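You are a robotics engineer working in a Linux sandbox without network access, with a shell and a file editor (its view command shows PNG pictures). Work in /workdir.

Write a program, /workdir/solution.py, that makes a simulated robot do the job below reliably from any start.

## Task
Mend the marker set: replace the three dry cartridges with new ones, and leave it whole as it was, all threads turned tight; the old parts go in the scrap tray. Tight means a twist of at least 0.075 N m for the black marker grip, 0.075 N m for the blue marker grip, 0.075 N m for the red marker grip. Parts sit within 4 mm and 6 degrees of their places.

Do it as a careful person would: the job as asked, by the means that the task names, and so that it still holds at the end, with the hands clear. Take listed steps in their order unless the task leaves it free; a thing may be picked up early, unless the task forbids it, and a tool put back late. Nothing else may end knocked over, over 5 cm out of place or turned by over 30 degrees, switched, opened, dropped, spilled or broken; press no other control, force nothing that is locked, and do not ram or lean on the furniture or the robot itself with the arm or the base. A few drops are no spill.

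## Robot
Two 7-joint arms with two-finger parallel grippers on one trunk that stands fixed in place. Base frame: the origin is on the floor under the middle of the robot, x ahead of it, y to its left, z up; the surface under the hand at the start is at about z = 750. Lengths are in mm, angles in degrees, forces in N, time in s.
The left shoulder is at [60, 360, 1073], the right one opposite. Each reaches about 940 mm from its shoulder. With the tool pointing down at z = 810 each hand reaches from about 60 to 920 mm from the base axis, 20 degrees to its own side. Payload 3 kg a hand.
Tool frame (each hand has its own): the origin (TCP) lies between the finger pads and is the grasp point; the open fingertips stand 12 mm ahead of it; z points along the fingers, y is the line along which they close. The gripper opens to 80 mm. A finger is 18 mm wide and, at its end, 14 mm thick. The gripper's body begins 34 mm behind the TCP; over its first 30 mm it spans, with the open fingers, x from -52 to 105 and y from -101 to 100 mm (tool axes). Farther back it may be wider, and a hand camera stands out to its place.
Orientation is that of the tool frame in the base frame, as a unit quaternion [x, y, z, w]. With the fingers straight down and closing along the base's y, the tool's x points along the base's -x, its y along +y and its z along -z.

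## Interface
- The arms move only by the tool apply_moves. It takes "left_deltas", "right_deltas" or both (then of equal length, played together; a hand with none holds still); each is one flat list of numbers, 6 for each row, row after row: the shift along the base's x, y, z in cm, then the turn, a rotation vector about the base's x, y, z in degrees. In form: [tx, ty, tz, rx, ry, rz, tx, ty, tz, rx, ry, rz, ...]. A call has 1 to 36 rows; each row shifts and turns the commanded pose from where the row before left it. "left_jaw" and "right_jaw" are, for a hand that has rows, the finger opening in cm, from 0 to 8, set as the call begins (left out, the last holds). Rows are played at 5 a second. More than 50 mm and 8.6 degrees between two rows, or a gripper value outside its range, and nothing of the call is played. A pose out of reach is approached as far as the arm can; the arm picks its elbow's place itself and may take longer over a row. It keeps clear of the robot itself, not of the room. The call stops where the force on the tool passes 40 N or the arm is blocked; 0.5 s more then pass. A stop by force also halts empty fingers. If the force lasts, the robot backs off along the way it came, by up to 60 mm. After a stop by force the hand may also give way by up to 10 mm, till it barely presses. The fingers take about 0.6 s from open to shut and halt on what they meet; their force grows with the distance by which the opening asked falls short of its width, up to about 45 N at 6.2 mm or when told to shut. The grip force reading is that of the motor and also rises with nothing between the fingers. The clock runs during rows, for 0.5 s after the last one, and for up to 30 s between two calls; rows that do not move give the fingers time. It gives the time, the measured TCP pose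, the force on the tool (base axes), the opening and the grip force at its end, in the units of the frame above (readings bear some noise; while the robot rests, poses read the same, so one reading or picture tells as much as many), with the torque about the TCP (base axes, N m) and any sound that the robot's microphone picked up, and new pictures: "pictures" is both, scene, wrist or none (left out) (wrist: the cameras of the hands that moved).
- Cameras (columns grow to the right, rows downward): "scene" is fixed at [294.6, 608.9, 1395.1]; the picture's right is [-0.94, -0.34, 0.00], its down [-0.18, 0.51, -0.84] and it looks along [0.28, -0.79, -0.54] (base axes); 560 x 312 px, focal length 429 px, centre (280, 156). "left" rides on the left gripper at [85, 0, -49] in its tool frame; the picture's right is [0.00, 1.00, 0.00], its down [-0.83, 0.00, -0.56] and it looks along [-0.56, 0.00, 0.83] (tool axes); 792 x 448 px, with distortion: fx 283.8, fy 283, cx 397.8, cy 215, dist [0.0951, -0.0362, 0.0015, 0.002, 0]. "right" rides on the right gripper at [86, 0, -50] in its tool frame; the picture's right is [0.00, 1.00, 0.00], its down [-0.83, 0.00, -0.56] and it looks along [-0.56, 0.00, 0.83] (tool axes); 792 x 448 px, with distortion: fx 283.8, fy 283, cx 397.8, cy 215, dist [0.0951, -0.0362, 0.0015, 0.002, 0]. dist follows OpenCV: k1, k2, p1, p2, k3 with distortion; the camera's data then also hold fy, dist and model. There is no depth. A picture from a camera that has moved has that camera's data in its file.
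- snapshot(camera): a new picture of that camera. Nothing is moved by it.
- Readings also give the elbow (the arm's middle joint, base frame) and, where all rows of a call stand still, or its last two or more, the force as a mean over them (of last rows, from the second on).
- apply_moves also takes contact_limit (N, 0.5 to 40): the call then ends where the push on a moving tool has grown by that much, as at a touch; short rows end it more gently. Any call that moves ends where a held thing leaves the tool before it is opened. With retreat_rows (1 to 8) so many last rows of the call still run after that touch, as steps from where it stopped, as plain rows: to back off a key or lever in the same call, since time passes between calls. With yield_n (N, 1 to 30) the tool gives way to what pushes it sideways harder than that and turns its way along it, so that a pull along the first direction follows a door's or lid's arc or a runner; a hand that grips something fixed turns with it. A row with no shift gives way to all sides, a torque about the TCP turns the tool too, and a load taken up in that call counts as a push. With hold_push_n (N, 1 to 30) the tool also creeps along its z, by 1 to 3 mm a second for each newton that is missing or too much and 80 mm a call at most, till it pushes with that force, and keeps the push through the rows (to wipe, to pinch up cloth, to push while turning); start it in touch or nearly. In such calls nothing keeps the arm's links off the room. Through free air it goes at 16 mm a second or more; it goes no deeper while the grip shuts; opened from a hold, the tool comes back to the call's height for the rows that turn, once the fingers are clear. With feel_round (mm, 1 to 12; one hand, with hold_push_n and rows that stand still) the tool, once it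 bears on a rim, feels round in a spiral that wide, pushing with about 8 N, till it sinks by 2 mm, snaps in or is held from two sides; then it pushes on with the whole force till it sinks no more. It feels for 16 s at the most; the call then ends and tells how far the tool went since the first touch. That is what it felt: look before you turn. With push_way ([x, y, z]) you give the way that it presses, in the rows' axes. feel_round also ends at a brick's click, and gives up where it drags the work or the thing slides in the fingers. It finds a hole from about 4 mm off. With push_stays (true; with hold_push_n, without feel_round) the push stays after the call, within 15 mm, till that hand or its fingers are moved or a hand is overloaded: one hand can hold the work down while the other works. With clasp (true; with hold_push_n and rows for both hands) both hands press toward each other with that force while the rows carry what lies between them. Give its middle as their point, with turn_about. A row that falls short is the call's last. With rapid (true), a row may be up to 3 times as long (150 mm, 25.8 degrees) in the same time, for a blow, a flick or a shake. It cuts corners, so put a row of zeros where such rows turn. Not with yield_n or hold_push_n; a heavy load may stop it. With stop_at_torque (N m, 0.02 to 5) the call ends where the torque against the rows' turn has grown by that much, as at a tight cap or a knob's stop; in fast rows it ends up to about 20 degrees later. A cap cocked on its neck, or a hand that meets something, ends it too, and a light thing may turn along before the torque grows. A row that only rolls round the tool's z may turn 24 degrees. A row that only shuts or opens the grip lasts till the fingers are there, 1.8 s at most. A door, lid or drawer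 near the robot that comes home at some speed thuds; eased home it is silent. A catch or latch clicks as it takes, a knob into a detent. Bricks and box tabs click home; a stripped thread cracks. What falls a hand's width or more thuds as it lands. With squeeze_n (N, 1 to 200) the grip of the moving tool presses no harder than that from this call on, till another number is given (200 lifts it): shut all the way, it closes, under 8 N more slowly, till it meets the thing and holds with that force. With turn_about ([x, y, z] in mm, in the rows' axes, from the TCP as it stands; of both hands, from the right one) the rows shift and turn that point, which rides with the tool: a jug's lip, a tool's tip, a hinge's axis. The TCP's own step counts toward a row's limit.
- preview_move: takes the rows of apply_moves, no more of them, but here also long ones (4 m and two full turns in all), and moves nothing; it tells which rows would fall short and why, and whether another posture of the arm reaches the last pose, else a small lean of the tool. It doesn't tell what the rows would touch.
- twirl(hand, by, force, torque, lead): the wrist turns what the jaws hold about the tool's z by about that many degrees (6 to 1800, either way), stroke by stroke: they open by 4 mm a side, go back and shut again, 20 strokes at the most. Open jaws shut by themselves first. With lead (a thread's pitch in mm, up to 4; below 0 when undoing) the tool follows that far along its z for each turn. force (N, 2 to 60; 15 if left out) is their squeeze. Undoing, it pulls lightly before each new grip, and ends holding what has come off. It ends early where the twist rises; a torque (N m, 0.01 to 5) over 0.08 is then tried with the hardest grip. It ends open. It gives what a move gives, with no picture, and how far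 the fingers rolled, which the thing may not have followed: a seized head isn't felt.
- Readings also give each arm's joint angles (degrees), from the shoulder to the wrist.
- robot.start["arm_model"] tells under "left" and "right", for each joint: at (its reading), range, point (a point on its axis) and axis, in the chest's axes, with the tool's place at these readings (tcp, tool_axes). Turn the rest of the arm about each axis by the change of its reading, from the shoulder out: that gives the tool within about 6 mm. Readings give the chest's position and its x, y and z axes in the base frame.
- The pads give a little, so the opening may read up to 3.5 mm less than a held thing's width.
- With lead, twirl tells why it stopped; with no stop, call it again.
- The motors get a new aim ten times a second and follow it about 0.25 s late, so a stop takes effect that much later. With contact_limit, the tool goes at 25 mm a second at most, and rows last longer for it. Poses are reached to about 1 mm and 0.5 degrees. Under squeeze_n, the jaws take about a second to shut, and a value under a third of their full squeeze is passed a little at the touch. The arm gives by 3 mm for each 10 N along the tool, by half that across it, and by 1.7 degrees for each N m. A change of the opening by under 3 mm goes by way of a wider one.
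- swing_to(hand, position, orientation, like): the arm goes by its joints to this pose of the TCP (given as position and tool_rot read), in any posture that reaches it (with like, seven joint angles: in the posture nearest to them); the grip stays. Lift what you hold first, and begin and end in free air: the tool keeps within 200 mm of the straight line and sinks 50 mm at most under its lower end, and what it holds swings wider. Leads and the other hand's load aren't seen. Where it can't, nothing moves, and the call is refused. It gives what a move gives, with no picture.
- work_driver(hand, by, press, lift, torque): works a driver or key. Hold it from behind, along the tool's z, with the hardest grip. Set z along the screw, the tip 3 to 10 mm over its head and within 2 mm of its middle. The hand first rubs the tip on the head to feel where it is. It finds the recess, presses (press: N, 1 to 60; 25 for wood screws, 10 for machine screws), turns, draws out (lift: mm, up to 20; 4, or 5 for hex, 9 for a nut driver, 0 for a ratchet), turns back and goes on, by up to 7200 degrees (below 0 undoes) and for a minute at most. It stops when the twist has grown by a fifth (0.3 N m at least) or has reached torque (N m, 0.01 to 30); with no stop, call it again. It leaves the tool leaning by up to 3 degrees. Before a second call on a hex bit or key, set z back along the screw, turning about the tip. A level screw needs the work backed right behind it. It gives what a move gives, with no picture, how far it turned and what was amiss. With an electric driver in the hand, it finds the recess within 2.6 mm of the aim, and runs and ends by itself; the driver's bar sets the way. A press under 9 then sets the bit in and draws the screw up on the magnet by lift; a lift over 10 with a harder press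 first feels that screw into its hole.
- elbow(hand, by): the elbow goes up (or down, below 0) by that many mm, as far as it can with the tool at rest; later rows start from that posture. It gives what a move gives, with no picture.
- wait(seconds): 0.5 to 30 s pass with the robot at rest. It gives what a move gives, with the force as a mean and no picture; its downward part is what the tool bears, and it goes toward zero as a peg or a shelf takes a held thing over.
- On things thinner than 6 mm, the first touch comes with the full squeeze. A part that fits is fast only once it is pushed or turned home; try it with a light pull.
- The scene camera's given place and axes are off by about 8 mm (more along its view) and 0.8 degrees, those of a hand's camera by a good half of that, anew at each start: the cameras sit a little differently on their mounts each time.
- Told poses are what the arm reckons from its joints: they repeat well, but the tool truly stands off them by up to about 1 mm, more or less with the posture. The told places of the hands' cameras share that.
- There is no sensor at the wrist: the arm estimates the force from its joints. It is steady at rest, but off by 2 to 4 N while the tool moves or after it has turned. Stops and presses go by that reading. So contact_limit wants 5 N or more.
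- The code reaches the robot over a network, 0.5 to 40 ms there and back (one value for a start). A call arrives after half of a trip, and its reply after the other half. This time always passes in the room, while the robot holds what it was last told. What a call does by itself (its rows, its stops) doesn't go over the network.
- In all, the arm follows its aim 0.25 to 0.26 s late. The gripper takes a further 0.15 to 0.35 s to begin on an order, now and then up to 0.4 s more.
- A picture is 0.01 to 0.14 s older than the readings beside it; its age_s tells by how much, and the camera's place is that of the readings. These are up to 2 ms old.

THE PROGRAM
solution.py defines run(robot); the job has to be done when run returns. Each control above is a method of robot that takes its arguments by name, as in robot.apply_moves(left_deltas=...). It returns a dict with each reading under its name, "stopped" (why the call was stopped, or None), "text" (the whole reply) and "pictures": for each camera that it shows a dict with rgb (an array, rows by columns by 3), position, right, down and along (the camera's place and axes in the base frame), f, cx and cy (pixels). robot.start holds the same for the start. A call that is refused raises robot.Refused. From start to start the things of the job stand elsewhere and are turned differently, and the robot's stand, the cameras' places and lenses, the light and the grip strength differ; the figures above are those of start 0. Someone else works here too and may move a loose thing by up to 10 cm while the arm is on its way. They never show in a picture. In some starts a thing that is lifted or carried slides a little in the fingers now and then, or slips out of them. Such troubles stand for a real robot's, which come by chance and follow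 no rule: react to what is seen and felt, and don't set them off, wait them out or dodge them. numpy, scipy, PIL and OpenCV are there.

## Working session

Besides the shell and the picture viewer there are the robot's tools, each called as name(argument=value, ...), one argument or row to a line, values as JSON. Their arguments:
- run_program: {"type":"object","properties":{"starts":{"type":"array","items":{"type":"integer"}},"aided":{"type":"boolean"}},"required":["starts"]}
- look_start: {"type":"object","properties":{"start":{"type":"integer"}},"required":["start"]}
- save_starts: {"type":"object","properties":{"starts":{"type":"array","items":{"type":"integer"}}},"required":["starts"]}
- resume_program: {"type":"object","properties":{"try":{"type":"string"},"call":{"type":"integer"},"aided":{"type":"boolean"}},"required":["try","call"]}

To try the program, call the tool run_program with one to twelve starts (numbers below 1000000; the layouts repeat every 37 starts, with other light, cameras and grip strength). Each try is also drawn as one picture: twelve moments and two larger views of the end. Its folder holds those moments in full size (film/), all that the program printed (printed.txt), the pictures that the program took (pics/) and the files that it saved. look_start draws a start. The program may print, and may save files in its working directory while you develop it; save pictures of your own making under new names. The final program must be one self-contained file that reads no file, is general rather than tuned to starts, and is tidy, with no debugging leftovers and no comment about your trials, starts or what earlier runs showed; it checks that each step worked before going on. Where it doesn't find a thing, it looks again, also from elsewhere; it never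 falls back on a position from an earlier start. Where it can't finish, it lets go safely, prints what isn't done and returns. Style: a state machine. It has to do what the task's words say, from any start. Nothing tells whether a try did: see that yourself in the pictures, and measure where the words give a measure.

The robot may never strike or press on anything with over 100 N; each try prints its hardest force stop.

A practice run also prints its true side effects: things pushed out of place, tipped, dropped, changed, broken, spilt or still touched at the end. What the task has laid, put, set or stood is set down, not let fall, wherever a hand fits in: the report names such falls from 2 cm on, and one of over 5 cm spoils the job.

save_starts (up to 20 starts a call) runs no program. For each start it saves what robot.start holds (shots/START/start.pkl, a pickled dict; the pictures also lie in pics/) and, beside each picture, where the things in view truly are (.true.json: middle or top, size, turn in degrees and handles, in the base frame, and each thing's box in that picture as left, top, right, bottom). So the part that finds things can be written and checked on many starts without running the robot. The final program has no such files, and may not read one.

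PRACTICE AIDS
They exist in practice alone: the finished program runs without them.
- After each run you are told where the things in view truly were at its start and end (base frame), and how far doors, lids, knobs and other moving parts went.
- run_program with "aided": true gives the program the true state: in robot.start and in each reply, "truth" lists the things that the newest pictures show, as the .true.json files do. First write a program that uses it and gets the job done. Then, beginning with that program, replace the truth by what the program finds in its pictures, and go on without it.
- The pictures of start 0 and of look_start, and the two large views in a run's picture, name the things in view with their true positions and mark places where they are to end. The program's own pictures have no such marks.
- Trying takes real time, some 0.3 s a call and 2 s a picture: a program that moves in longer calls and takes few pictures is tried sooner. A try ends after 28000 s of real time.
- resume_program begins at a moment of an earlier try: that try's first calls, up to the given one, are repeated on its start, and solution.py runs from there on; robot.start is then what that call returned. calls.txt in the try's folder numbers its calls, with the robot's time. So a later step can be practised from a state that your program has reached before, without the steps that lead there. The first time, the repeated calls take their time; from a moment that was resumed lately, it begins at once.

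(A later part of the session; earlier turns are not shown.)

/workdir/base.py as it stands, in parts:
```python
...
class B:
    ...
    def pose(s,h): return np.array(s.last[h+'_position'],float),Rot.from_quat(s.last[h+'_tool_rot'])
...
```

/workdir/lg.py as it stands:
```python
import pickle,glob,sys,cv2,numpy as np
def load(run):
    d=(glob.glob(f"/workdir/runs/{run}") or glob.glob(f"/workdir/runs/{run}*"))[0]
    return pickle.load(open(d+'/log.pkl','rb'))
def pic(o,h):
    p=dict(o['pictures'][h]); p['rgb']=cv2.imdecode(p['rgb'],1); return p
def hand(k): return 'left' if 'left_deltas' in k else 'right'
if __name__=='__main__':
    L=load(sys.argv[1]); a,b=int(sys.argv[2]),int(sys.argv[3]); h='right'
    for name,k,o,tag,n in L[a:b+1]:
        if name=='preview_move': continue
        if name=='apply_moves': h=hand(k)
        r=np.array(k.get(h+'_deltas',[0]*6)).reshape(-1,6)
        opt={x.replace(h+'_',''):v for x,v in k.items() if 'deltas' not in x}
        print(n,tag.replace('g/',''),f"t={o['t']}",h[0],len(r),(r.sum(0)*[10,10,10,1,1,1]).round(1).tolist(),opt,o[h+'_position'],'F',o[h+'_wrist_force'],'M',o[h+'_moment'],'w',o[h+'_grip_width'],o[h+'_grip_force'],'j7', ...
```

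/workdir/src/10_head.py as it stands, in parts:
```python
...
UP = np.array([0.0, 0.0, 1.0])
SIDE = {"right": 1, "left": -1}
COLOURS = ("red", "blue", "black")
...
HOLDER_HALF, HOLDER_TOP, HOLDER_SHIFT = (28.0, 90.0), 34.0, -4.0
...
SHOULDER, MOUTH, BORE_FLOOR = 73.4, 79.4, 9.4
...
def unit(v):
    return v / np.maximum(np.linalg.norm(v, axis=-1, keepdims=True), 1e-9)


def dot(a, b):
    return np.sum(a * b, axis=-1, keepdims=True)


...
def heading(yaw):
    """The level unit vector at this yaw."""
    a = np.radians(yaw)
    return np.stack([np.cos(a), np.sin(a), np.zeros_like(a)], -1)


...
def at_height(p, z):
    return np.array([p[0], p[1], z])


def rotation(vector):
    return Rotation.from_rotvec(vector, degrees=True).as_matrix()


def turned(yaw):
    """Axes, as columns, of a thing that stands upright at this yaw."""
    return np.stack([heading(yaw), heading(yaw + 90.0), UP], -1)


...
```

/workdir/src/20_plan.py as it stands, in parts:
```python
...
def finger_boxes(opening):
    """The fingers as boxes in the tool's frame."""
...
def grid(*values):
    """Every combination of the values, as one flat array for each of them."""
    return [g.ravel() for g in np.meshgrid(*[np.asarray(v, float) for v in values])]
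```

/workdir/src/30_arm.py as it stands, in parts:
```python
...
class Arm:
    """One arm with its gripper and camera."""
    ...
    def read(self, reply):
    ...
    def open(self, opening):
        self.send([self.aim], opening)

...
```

View /workdir/v/a.png

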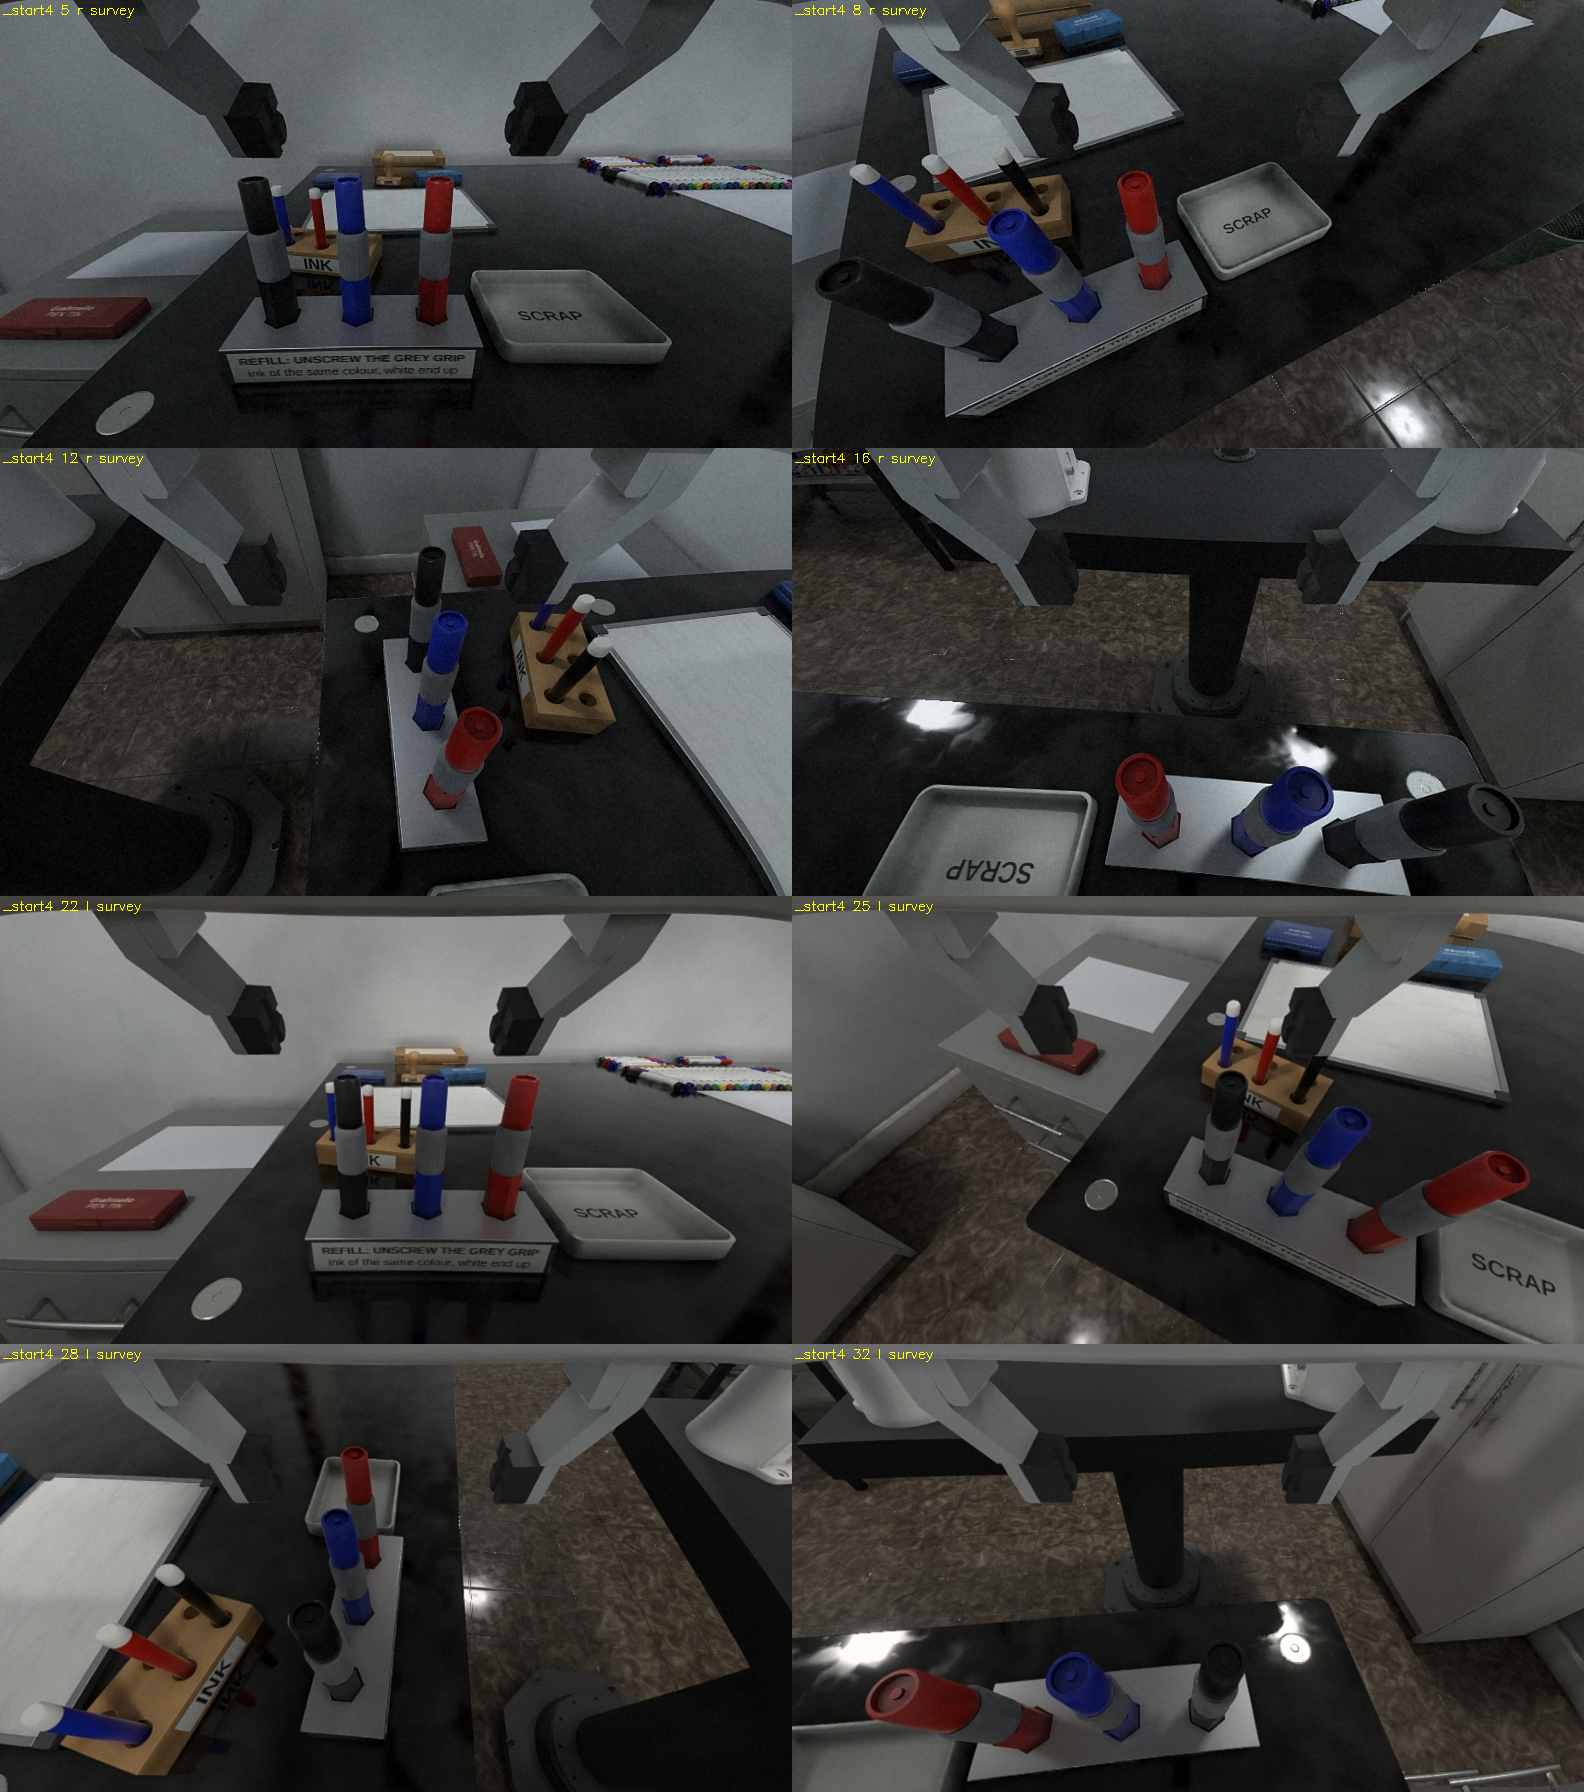

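```bash
cd /workdir && cat > src/40_vision.py <<'EOF'


# ------------------------------------------------------------------------------------------------- pictures and shapes

Place = namedtuple("Place", "p axes")
Shape = namedtuple("Shape", "outline low high colour")
Body = namedtuple("Body", "shapes place")
Match = namedtuple("Match", "place change support count")
SCAN_STEP = 2.5


def to_world(place, points):
    return place.p + points @ place.axes.T


def to_local(place, points):
    return (points - place.p) @ place.axes


def disc(radius, at=(0.0, 0.0), corners=32):
    return at + radius * heading(np.arange(corners) * 360.0 / corners)[:, :2]


def rectangle(half, at=(0.0, 0.0), radius=0.0):
    quarters = [heading(90.0 * k + np.linspace(0, 90, 4 if radius else 1))[:, :2] for k in range(4)]
    signs = ((1, 1), (-1, 1), (-1, -1), (1, -1))
    return at + np.vstack([np.subtract(half, radius) * sign + radius * arc for sign, arc in zip(signs, quarters)])


def faces(shape):
    """The planes round a convex prism, as outward normals and offsets: its sides, then its foot and its top."""
    along = unit(np.roll(shape.outline, -1, 0) - shape.outline)
    sides = np.column_stack([along[:, 1], -along[:, 0], np.zeros(len(along))])
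    offsets = np.sum(sides[:, :2] * shape.outline, 1)
    return np.vstack([sides, -UP, UP]), np.append(offsets, (-shape.low, shape.high))


def hidden(bodies, eye, points):
    """Which of the points lie behind one of the bodies."""
    points = points + 1.5 * unit(eye - points)
    covered = np.zeros(len(points), bool)
    for body in bodies:
        start = to_local(body.place, eye)
        rays = to_local(body.place, points) - start
        for shape in body.shapes:
            normals, offsets = faces(shape)
            slope = rays @ normals.T + 1e-9
            crossing = (offsets - normals @ start) / slope
            covered |= np.where(slope < 0, crossing, 0.0).max(1) < np.where(slope > 0, crossing, 1.0).min(1).clip(None, 1.0)
    return covered


def contour(shape, eye, step):
    """Points along the prism's outline as seen from the eye, and the outline's direction at each."""
    normals, offsets = faces(shape)
    *sides, foot, top = normals @ eye > offsets
    sides, count = np.array(sides), len(shape.outline)
    low, high = (np.column_stack([shape.outline, np.full(count, z)]) for z in (shape.low, shape.high))
    lines = ((low, np.roll(low, -1, 0), sides != foot), (high, np.roll(high, -1, 0), sides != top),
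             (low, high, sides != np.roll(sides, 1)))
    starts = np.vstack([a[shown] for a, _, shown in lines])
    spans = np.vstack([(b - a)[shown] for a, b, shown in lines])
    lengths = np.linalg.norm(spans, axis=1)
    ends = np.cumsum(lengths)
    marks = np.arange(step / 2, lengths.sum(), step)
    line = np.searchsorted(ends, marks)
    return starts[line] + spans[line] * (1 - (ends[line] - marks) / lengths[line])[:, None], unit(spans[line])


def likeness(rgb, colour):
    """How much the pixels look like that colour; a difference of 1 is a clear contrast."""
    r, g, b = np.moveaxis(rgb + 10.0, -1, 0)
    if colour == "red":
        return 3.0 * (r - g) / (r + g)
    if colour == "blue":
        return 3.0 * (b - g) / (b + g)
    if colour == "wood":
        return 6.0 * (g - b) / (g + b)
    if colour == "black":
        return -2.0 * np.log(np.maximum(np.maximum(r, g), b))
    return 2.0 * np.log(np.minimum(np.minimum(r, g), b))


class View:
    """A picture from a hand's camera.  What the fingers cover reads as NaN."""

    def __init__(self, picture, arm):
        self.arm, self.tool, self.width = arm, Place(arm.pose.p, arm.axes), arm.width
        self.told = Place(np.array(picture["position"]), np.stack([picture[k] for k in ("right", "down", "along")], -1))
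        self.focal = np.array([picture["f"], picture.get("fy", picture["f"])])
        self.centre = np.array([picture["cx"], picture["cy"]])
        self.distortion = picture.get("dist", np.zeros(5))
        self.whole = cv2.GaussianBlur(picture["rgb"].astype(np.float32), (0, 0), 0.7)
        self.remount()

    def mounted(self, error):
        """The camera's place if it sits off its mount by this shift and turn."""
        return Place(to_world(self.told, error[:3]), self.told.axes @ rotation(error[3:]))

    def remount(self):
        self.camera, self.rgb = self.mounted(self.arm.camera_error), self.whole.copy()
        for box in finger_boxes(self.width):
            corners = self.project(to_world(self.tool, np.stack(grid(*zip(*box)), -1)))
            hull = cv2.convexHull(np.round(corners).astype(np.int32))
            cv2.fillConvexPoly(self.rgb, hull, (np.nan,) * 3)

    def project(self, points, camera=None):
        x, y, depth = np.moveaxis(to_local(camera or self.camera, points), -1, 0)
        x, y = x / np.maximum(depth, 1.0), y / np.maximum(depth, 1.0)
        k1, k2, p1, p2, k3 = self.distortion
        r2 = np.minimum(x * x + y * y, 2.6)
        scale = 1 + r2 * (k1 + r2 * (k2 + r2 * k3))
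        bent = (x * scale + 2 * p1 * x * y + p2 * (r2 + 2 * x * x), y * scale + 2 * p2 * x * y + p1 * (r2 + 2 * y * y))
        return np.where((r2 < 2.6)[..., None], self.centre + self.focal * np.stack(bent, -1), -1000.0)

    def pixels(self, at):
        flat = at.reshape(len(at), -1, 2).astype(np.float32)
        found = cv2.remap(self.rgb, flat, None, cv2.INTER_LINEAR, borderValue=(np.nan,) * 3)
        return found.reshape(*at.shape[:-1], 3)

    def colours(self, points):
        return self.pixels(self.project(points))


class Edges:
    """A body's outline in one view, with the steps in the picture that each of its points may belong to."""

    def __init__(self, view, camera, body, others, reach):
        eye, parts = to_local(body.place, camera.p), []
        for shape in body.shapes:
            if shape.colour:
                middle = np.append(shape.outline.mean(0), (shape.low + shape.high) / 2)
                points, ways = contour(shape, eye, 4.0 * np.linalg.norm(eye - middle) / view.focal[0])
                parts.append((points, ways, np.tile(middle, (len(points), 1)), np.full(len(points), shape.colour)))
        points, ways, middles, colours = (np.concatenate(column) for column in zip(*parts))
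        at, ahead, inside = (view.project(to_world(body.place, q), camera) for q in (points, points + 0.2 * ways, middles))
        along = unit(ahead - at)
        outward = along[:, ::-1] * (1, -1)
        outward *= np.sign(dot(outward, at - inside))
        self.offsets = np.arange(-reach - 2.0, reach + 2.1, 0.5)
        across = at[:, None] + self.offsets[:, None] * outward[:, None]
        profile = np.mean([view.pixels(across + k * along[:, None]) for k in (-1.5, 0.0, 1.5)], 0)
        keep = np.isfinite(profile[:, len(self.offsets) // 2, 0])
        keep &= ~hidden([body, *others], camera.p, to_world(body.place, points))
        self.view, self.points, self.at, self.outward, self.colours = view, points[keep], at[keep], outward[keep], colours[keep]
        self.find_steps(profile[keep])

    def find_steps(self, profile):
        """Finds the peaks of contrast across the outline and weighs them by how well their inner side fits."""
        inner, outer = profile[:, :-8], profile[:, 8:]
        slope = np.linalg.norm(profile[:, 4:] - profile[:, :-4], axis=-1)
        before, peak, after = slope[:, 1:-3], slope[:, 2:-2], slope[:, 3:-1]
        self.offsets = self.offsets[4:-4] + 0.25 * (after - before) / np.maximum(2 * peak - before - after, 1e-6)
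        weight = (peak >= before) * (peak > after) * np.clip(peak / (8.0 + 0.06 * (inner + outer).mean(-1)) - 0.5, 0, 1)
        for colour in set(self.colours) - {"grey"}:
            own = self.colours == colour
            inside = likeness(inner[own], colour)
            weight[own] *= np.clip(2.5 * (inside - likeness(outer[own], colour)), 0, 1)
            if colour in ("red", "blue", "wood"):
                weight[own] *= np.clip(4.0 * inside - 1.4, 0, 1)
        self.weight = np.nan_to_num(weight)
        self.offsets = np.where(self.weight > 0, self.offsets, 0.0)

    def shift(self, place, camera):
        """How far outward the points move, in pixels, with the body and the camera in these places."""
        return dot(self.view.project(to_world(place, self.points), camera) - self.at, self.outward)[:, 0]


def fit(views, shapes, arrange, spread, others=(), reaches=(10.0, 3.0)):
    """Moves a body till its outline lies on edges in the views.

    arrange(change) gives the body's place and the cameras' places; spread is how far each number of the change is
    expected to be from 0.  The match's support is the share of the outline that has found an edge.
    """
    spread, change = np.asarray(spread, float), np.zeros(len(spread))
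    for reach in reaches:
        place, cameras = arrange(change)
        seen = [Edges(view, camera, Body(shapes, place), others, reach) for view, camera in zip(views, cameras)]
        nudged = [arrange(change + 0.05 * step) for step in np.eye(len(change))]
        slopes = np.stack([np.concatenate([e.shift(moved, c) for e, c in zip(seen, eyes)]) for moved, eyes in nudged], -1) / 0.05
        offsets, weight, colours = (np.concatenate([getattr(e, k) for e in seen]) for k in ("offsets", "weight", "colours"))
        step = np.zeros(len(change))
        for blur in np.geomspace(0.7 * reach, 0.8, 14):
            miss = offsets - (slopes @ step)[:, None]
            pull = weight * np.exp(-0.5 * (miss / blur) ** 2)
            share = pull / (pull.sum(1, keepdims=True) + 0.15) / (3.0 * blur) ** 2
            stiffness = slopes.T @ (slopes * share.sum(1)[:, None]) + np.diag(spread ** -2)
            step = step + np.linalg.solve(stiffness, slopes.T @ (share * miss).sum(1) - (change + step) / spread ** 2)
        change = change + step
    found = (weight * (np.abs(offsets - (slopes @ step)[:, None]) < 1.3)).max(1, initial=0.0)
    counts = np.where(colours == "black", 0.3, 1.0)
    return Match(arrange(change)[0], change, float(found @ counts / (counts.sum() + 3.0)), float(counts.sum()))


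def scan(views, contrasts, middle, reach, turns, most=4):
    """The best places, within reach of the middle, for a thing that shows these contrasts.

    Each contrast is a colour, a point of the thing that should look like it, and a point that should do so less.
    """
    size, margin = int(reach / SCAN_STEP), 44
    line = SCAN_STEP * np.arange(-size - margin, size + margin + 1)
    floor = middle + np.stack([*np.meshgrid(line, line, indexing="ij"), np.zeros((len(line),) * 2)], -1)
    total, count = np.zeros((2, len(turns), 2 * size + 1, 2 * size + 1), np.float32)
    for view in views:
        planes = {}
        for k, axes in enumerate(turns):
            for colour, *pair in contrasts:
                values = []
                for x, y, z in np.round(np.array(pair) @ axes.T / (SCAN_STEP, SCAN_STEP, 1.0)).astype(int):
                    if (colour, z) not in planes:
                        planes[colour, z] = likeness(view.colours(floor + z * UP), colour)
                    values.append(planes[colour, z][margin + x:len(line) - margin + x, margin + y:len(line) - margin + y])
                contrast = np.clip(values[0] - values[1], -0.5, 1.0)
                shown = np.isfinite(contrast)
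                total[k] += np.where(shown, contrast, 0.0)
                count[k] += shown
    score, found = total / (count + 0.5 * len(contrasts)), []
    for _ in range(most):
        k, i, j = np.unravel_index(np.argmax(score), score.shape)
        found.append((float(score[k, i, j]), Place(floor[margin + i, margin + j], turns[k])))
        score[:, max(i - 5, 0):i + 6, max(j - 5, 0):j + 7] = -1.0
    return found
EOF
cat > vt.py <<'EOF'
"""vision test helpers"""
import sys,os,re,glob,time
from lg import *
for f in ('10_head','20_plan','30_arm','40_vision','50_bench','55_eyes','60_choice'):
    if os.path.exists(f'/workdir/src/{f}.py'): exec(compile(open(f'/workdir/src/{f}.py').read(),f,'exec'))
np.set_printoptions(precision=2,suppress=True,linewidth=220)
class FakeRobot:
    def __init__(s,start): s.start=start
def arms_of(L):
    r=FakeRobot(L[0][2]); return {h:Arm(r,h) for h in SIDE}
def view_of(o,h,arms):
    arms[h].read(o); v=View(pic(o,h),arms[h]); v.raw=pic(o,h)['rgb']; v.truth=o.get('truth'); return v
def views_of(L,arms,pat):
    out=[]
    for name,k,o,tag,n in L:
        if o.get('pictures') and re.search(pat,tag or 'start'):
            for h in o['pictures']:
                if h!='scene':
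                    v=view_of(o,h,arms); v.n=n; v.tag=tag; out.append(v)
    return out
def truth(v,name): return [t for t in v.truth if t['name']==name and 'centre' in t]
def draw(v,bodies,Z=3,box=None,G=0.7,others=(),mask=False,pad=14):
    E=[Edges(v,v.camera,b,[*others,*[c for c in bodies if c is not b]],3.0) for b in bodies]
    at=np.vstack([e.at for e in E]) if E else np.zeros((0,2))
    if box is None:
        lo=np.maximum(at.min(0)-pad,0).astype(int); hi=np.minimum(at.max(0)+pad,(792,448)).astype(int)
    else: lo,hi=np.array(box[:2]),np.array(box[2:])
    im=v.raw[lo[1]:hi[1],lo[0]:hi[0],::-1]
    im=(255*(im/255.)**G).astype(np.uint8)
    if mask: im[np.isnan(v.rgb[lo[1]:hi[1],lo[0]:hi[0],0]),1]+=40
    im=cv2.resize(im,None,fx=Z,fy=Z,interpolation=cv2.INTER_CUBIC)
    for e in E:
        ok=(e.weight*(np.abs(e.offsets)<1.3)).max(1,initial=0)>0.5
        for p,k in zip(e.at,ok):
            q=((p-lo+0.5)*Z-0.5); cv2.circle(im,(int(round(q[0])),int(round(q[1]))),1,(0,255,0) if k else (0,255,255),-1 if Z>2 else 0)
    return cv2.rotate(im,cv2.ROTATE_180)
def sheet(ims,W=1600,name='v/a.png'):
    rows=[];cur=[];w=0
    for im in ims:
        im=im[:,:W]
        if w+im.shape[1]>W: rows.append(cur);cur=[];w=0
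        cur.append(im);w+=im.shape[1]
    rows.append(cur); out=[]
    for r in rows:
        H=max(i.shape[0] for i in r); row=np.zeros((H,W,3),np.uint8); x=0
        for i in r: row[:i.shape[0],x:x+i.shape[1]]=i; x+=i.shape[1]
        out.append(row)
    cv2.imwrite(name,np.vstack(out))
EOF
cat > t_cal.py <<'EOF'
from vt import *
def marker_set():
    s=[Shape(rectangle(HOLDER_HALF,(HOLDER_SHIFT,0)),0,HOLDER_TOP-.1,None),Shape(rectangle(HOLDER_HALF,(HOLDER_SHIFT,0)),HOLDER_TOP-.1,HOLDER_TOP,'white')]
    for i,c in enumerate(COLOURS):
        at=(0,(i-1)*58.)
        s+=[Shape(disc(11.8,at,6),HOLDER_TOP,SHOULDER,c),Shape(disc(11,at),SHOULDER,SHOULDER+34,'grey'),Shape(disc(9,at),SHOULDER+36.5,SHOULDER+70,c)]
    return s
if __name__=='__main__':
  for run in sys.argv[1:]:
    L=load(run); arms=arms_of(L); V=views_of(L,arms,'survey'); ims=[]
    p0=at_height(truth(V[0],'blue marker barrel')[0]['centre'],750.)
    for h in SIDE:
        vs=[v for v in V if v.arm.name==h]; t=time.time()
        def arrange(c): return Place(p0+c[:3],turned(c[3])),[v.mounted(c[4:]) for v in vs]
        m=fit(vs,marker_set(),arrange,[6,6,1.5,3,4,4,4,.6,.6,.6],reaches=(24,10,4,3))
        print(run,h,m.change,f'{m.support:.2f} {m.count:.0f} {time.time()-t:.1f}s')
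        arms[h].camera_error=m.change[4:]
        for v in vs: v.remount()
        ims+=[draw(v,[Body(marker_set(),m.place)],Z=3) for v in vs]
  sheet(ims[4:])
EOF
python3 t_cal.py 014_start{1_,2,3,5,7,8,9,10,11,12,13,4} 2>&1 | tail -30 || true; python3 t_cal.py 014_start{1,2,3,5,7,8,9,10,11,12,13,4}
```

```text
Traceback (most recent call last):
  File "/workdir/t_cal.py", line 10, in <module>
    L=load(run); arms=arms_of(L); V=views_of(L,arms,'survey'); ims=[]
  File "/workdir/lg.py", line 3, in load
    d=(glob.glob(f"/workdir/runs/{run}") or glob.glob(f"/workdir/runs/{run}*"))[0]
      ~~~~~~~~~~~~~~~~~~~~~~~~~~~~~~~~~~~~~~~~~~~~~~~~~~~~~~~~~~~~~~~~~~~~~~~~~^^^
IndexError: list index out of range
014_start1 right [ 0.09 -0.82 -1.27 -0.05 -0.14  1.33  0.71 -0.35 -0.05  0.12] 0.83 1811 0.3s
014_start1 left [ 0.66  0.83 -0.87  0.06  0.13  3.6   9.16 -0.05  0.23 -0.05] 0.76 1790 0.3s
014_start2 right [ 0.04 -0.62 -1.14  0.18  3.5   5.09 10.95  0.67 -0.2  -0.13] 0.82 1863 0.3s
014_start2 left [-0.08  0.21 -0.48 -0.1  -0.91 -1.41 -5.43 -0.14  0.43 -0.04] 0.78 1715 0.3s
014_start3 right [-0.04  0.5  -1.3   0.1   5.68 -1.28 10.48 -0.34  0.29 -0.46] 0.83 1876 0.3s
014_start3 left [-0.95 -1.69 -0.64 -0.18 -3.61  4.01  4.34  0.3   0.33  0.43] 0.77 1777 0.3s
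014_start5 right [-0.29  1.12 -1.36  0.28  0.18  4.45 15.05 -0.12  0.   -0.43] 0.81 1895 0.3s
014_start5 left [  0.12  -0.23  -0.93  -0.22  -2.88  -0.22 -12.88  -0.13   0.12  -0.12] 0.82 1671 0.3s
014_start7 right [-0.78 -0.04 -1.16 -0.01 -0.91 -1.06 -0.78  0.21  0.45  0.29] 0.81 1818 0.3s
014_start7 left [-0.5   0.16 -0.12  0.9  -0.71  7.02  2.87 -0.21 -0.08  0.16] 0.73 1748 0.4s
014_start8 right [ 0.03 -0.42 -0.95 -0.02 -1.98 -4.21  4.34 -0.19  0.18 -0.23] 0.86 1856 0.3s
014_start8 left [-0.04 -0.26 -1.1  -0.29 -4.53  0.63 -3.26 -0.22 -0.02  0.16] 0.79 1734 0.3s
014_start9 right [ 0.37  0.3  -1.47  0.16 -0.67 -0.38  4.88  0.34  0.28 -0.26] 0.83 1849 0.4s
014_start9 left [-0.68 -0.59 -0.15 -0.1   0.61  1.6  -4.92  0.01  0.35  0.11] 0.76 1718 0.3s
014_start10 right [-0.18  1.97 -1.5   0.56 -1.38 -0.   -3.54  0.04  0.1  -0.39] 0.82 1779 0.3s
014_start10 left [ 0.41 -0.65 -0.8   0.2   1.48 -0.66 -0.71  0.31  0.21  0.07] 0.75 1751 0.3s
014_start11 right [ 0.7  -0.11 -0.99  0.11  2.64 -4.64 -6.29  0.11 -0.03  0.17] 0.86 1766 0.5s
014_start11 left [ 0.1   0.39 -2.21  0.3  -1.06  0.72  2.02 -0.25  0.66 -0.38] 0.79 1764 0.4s
014_start12 right [-0.46 -0.34 -1.2   0.18 -0.41  4.61  9.35 -0.21 -0.38 -0.36] 0.78 1851 0.3s
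014_start12 left [  0.59   0.16  -0.47   0.15  -0.55  -2.68 -14.22   0.27   0.48   0.12] 0.81 1671 0.3s
014_start13 right [ 1.42 -0.51 -2.23  0.   -0.2  -5.23 -3.48 -0.05 -0.04 -0.38] 0.84 1778 0.3s
014_start13 left [ -0.27   0.68  -0.01  -0.02   1.31   0.4  -13.71   0.39   0.58  -0.09] 0.79 1662 0.3s
014_start4 right [-0.15 -0.46 -1.57  0.12  1.62  6.47 -3.73  0.35 -0.2   0.28] 0.84 1743 0.7s
014_start4 left [  0.31   0.12  -0.74  -0.09  -2.63   4.51 -11.54   0.13   0.02  -0.07] 0.80 1662 0.3s
```

View /workdir/v/a.png

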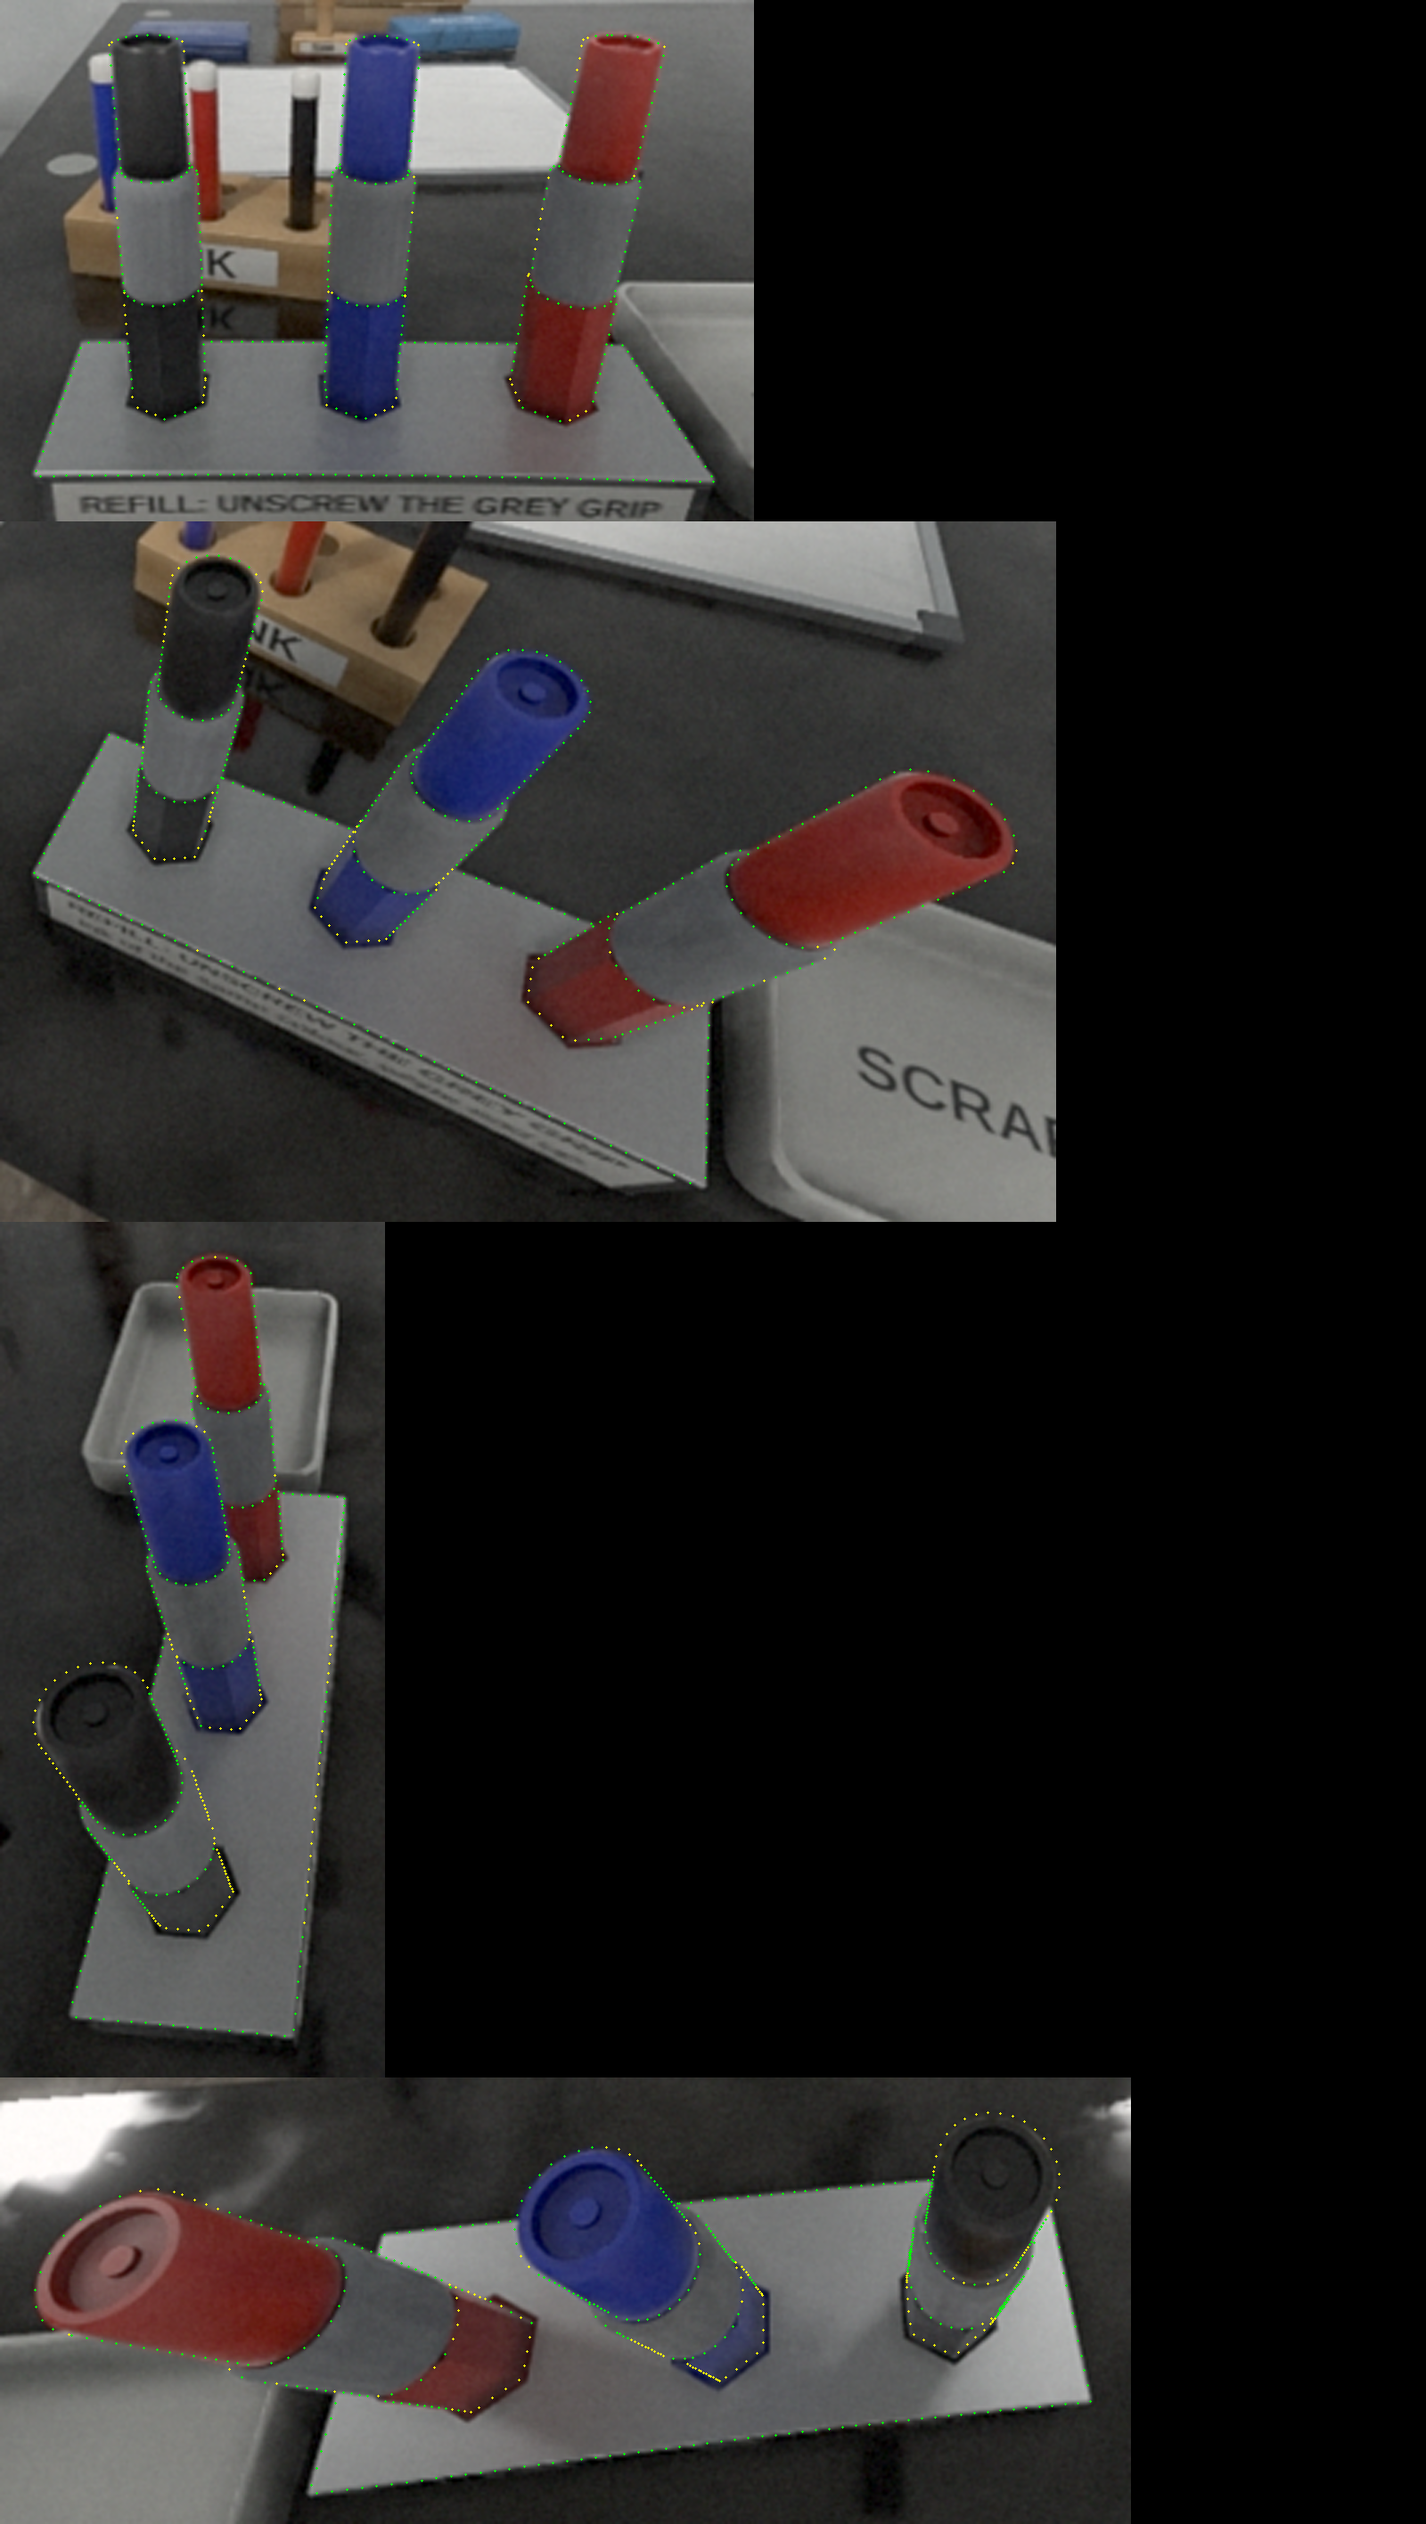

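```bash
cd /workdir && python3 - <<'EOF'
def sub(path, old, new):
    s=open(path).read(); assert s.count(old)==1,(path,old,s.count(old)); open(path,'w').write(s.replace(old,new))
sub('src/40_vision.py','Shape = namedtuple("Shape", "outline low high colour")','Shape = namedtuple("Shape", "outline low high colour taper", defaults=[1.0])')
sub('src/40_vision.py','''    low, high = (np.column_stack([shape.outline, np.full(count, z)]) for z in (shape.low, shape.high))
''','''    low = np.column_stack([shape.outline, np.full(count, shape.low)])
    high = low.mean(0) + shape.taper * (low - low.mean(0)) + (shape.high - shape.low) * UP
''')
EOF
cat > t_geo.py <<'EOF'
from vt import *
from collections import defaultdict
def marker_set(g):
    s=[Shape(rectangle(g['hh'],(g['hs'],0)),0,g['ht']-.1,None),Shape(rectangle(g['hh'],(g['hs'],0)),g['ht']-.1,g['ht'],'white')]
    for i,c in enumerate(COLOURS):
        at=(0,(i-1)*58.)
        s+=[Shape(disc(g['br'],at,6),5,SHOULDER,c),Shape(disc(g['gr'],at),SHOULDER+g['g0'],SHOULDER+g['g1'],'grey',g['gt']),Shape(disc(g['cr'],at),SHOULDER+g['c0'],SHOULDER+g['c1'],c,g['ct'])]
    return s
g=dict(hh=(28,90),hs=-4,ht=34,br=11.8,gr=11,g0=0,g1=34,gt=1,cr=9,c0=36.5,c1=70,ct=1)
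for a in sys.argv[1:]: k,v=a.split('='); g[k]=eval(v)
R=defaultdict(list); C=[]
for run in [f'014_start{i}' for i in (1,2,3,4,5,7,8,9,10,11,12,13)]:
    L=load(run); arms=arms_of(L); V=views_of(L,arms,'survey')
    p0=at_height(truth(V[0],'blue marker barrel')[0]['centre'],750.)
    for h in SIDE:
        vs=[v for v in V if v.arm.name==h]
        def arrange(c): return Place(p0+c[:3],turned(c[3])),[v.mounted(c[4:]) for v in vs]
        m=fit(vs,marker_set(g),arrange,[6,6,1.5,3,4,4,9,.6,.6,.6],reaches=(24,10,4,3))
        C.append([*m.change[:4],m.support])
        arms[h].camera_error=m.change[4:]
        for v in vs:
            v.remount(); e=Edges(v,v.camera,Body(marker_set(g),m.place),[],3.0)
            w=e.weight*np.exp(-.5*(e.offsets/1.5)**2); j=w.argmax(1); d=e.offsets[np.arange(len(j)),j]; ok=w.max(1)>.3
            dist=(to_local(v.camera,to_world(m.place,e.points))[:,2])/v.focal[0]
            for p,c,dd,o,ds in zip(e.points,e.colours,d,ok,dist):
                if not o or c=='black': continue
                z=p[2]-SHOULDER
                if c=='white': k='holder '+('front' if p[0]<g['hs']-g['hh'][0]+.01 else 'back' if p[0]>g['hs']+g['hh'][0]-.01 else 'end')
                elif c=='grey': k='grey '+('foot' if z<g['g0']+.01 else 'top' if z>g['g1']-.01 else 'lo' if z<12 else 'mid' if z<24 else 'hi')
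                elif z<.01: k='barrel'
                else: k='cap '+('foot' if z<g['c0']+.01 else 'top' if z>g['c1']-.01 else 'lo' if z<47 else 'mid' if z<58 else 'hi')
                R[k].append(dd*ds)
print('; '.join(f'{k} {np.median(R[k]):.2f}' for k in sorted(R)))
C=np.array(C); print('right',C[::2].mean(0),C[::2].std(0),'left',C[1::2].mean(0),C[1::2].std(0))
EOF
python3 t_geo.py; python3 t_geo.py cr=9.3 ct=0.9 gr=10.7 br=11.5
```

```text
barrel -0.01; cap foot 0.04; cap hi -0.28; cap lo 0.09; cap mid -0.03; cap top -0.28; grey foot -0.47; grey hi 0.06; grey lo 0.08; grey mid 0.08; grey top 0.04; holder back 0.09; holder end 0.19; holder front 0.07
right [ 0.07  0.05 -1.25  0.13  0.86] [0.54 0.78 0.3  0.16 0.02] left [-0.01 -0.1  -0.62  0.04  0.81] [0.48 0.65 0.59 0.32 0.02]
barrel 0.24; cap foot 0.02; cap hi 0.23; cap lo -0.23; cap top 0.01; grey foot -0.14; grey hi 0.36; grey lo 0.39; grey mid 0.39; grey top 0.26; holder back 0.01; holder end -0.03; holder front 0.00
right [-0.03  0.01 -1.18  0.17  0.87] [0.53 0.78 0.3  0.17 0.02] left [-0.16 -0.11 -0.58 -0.06  0.81] [0.5  0.65 0.67 0.38 0.02]
```

```bash
cd /workdir && Z=0.66 NC=3 python3 sh.py 014_start4 'scrap' 014_start11 'black:scrap|black:pull' 014_start9 'black:scrap|black:pull'
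```

```text
12
```

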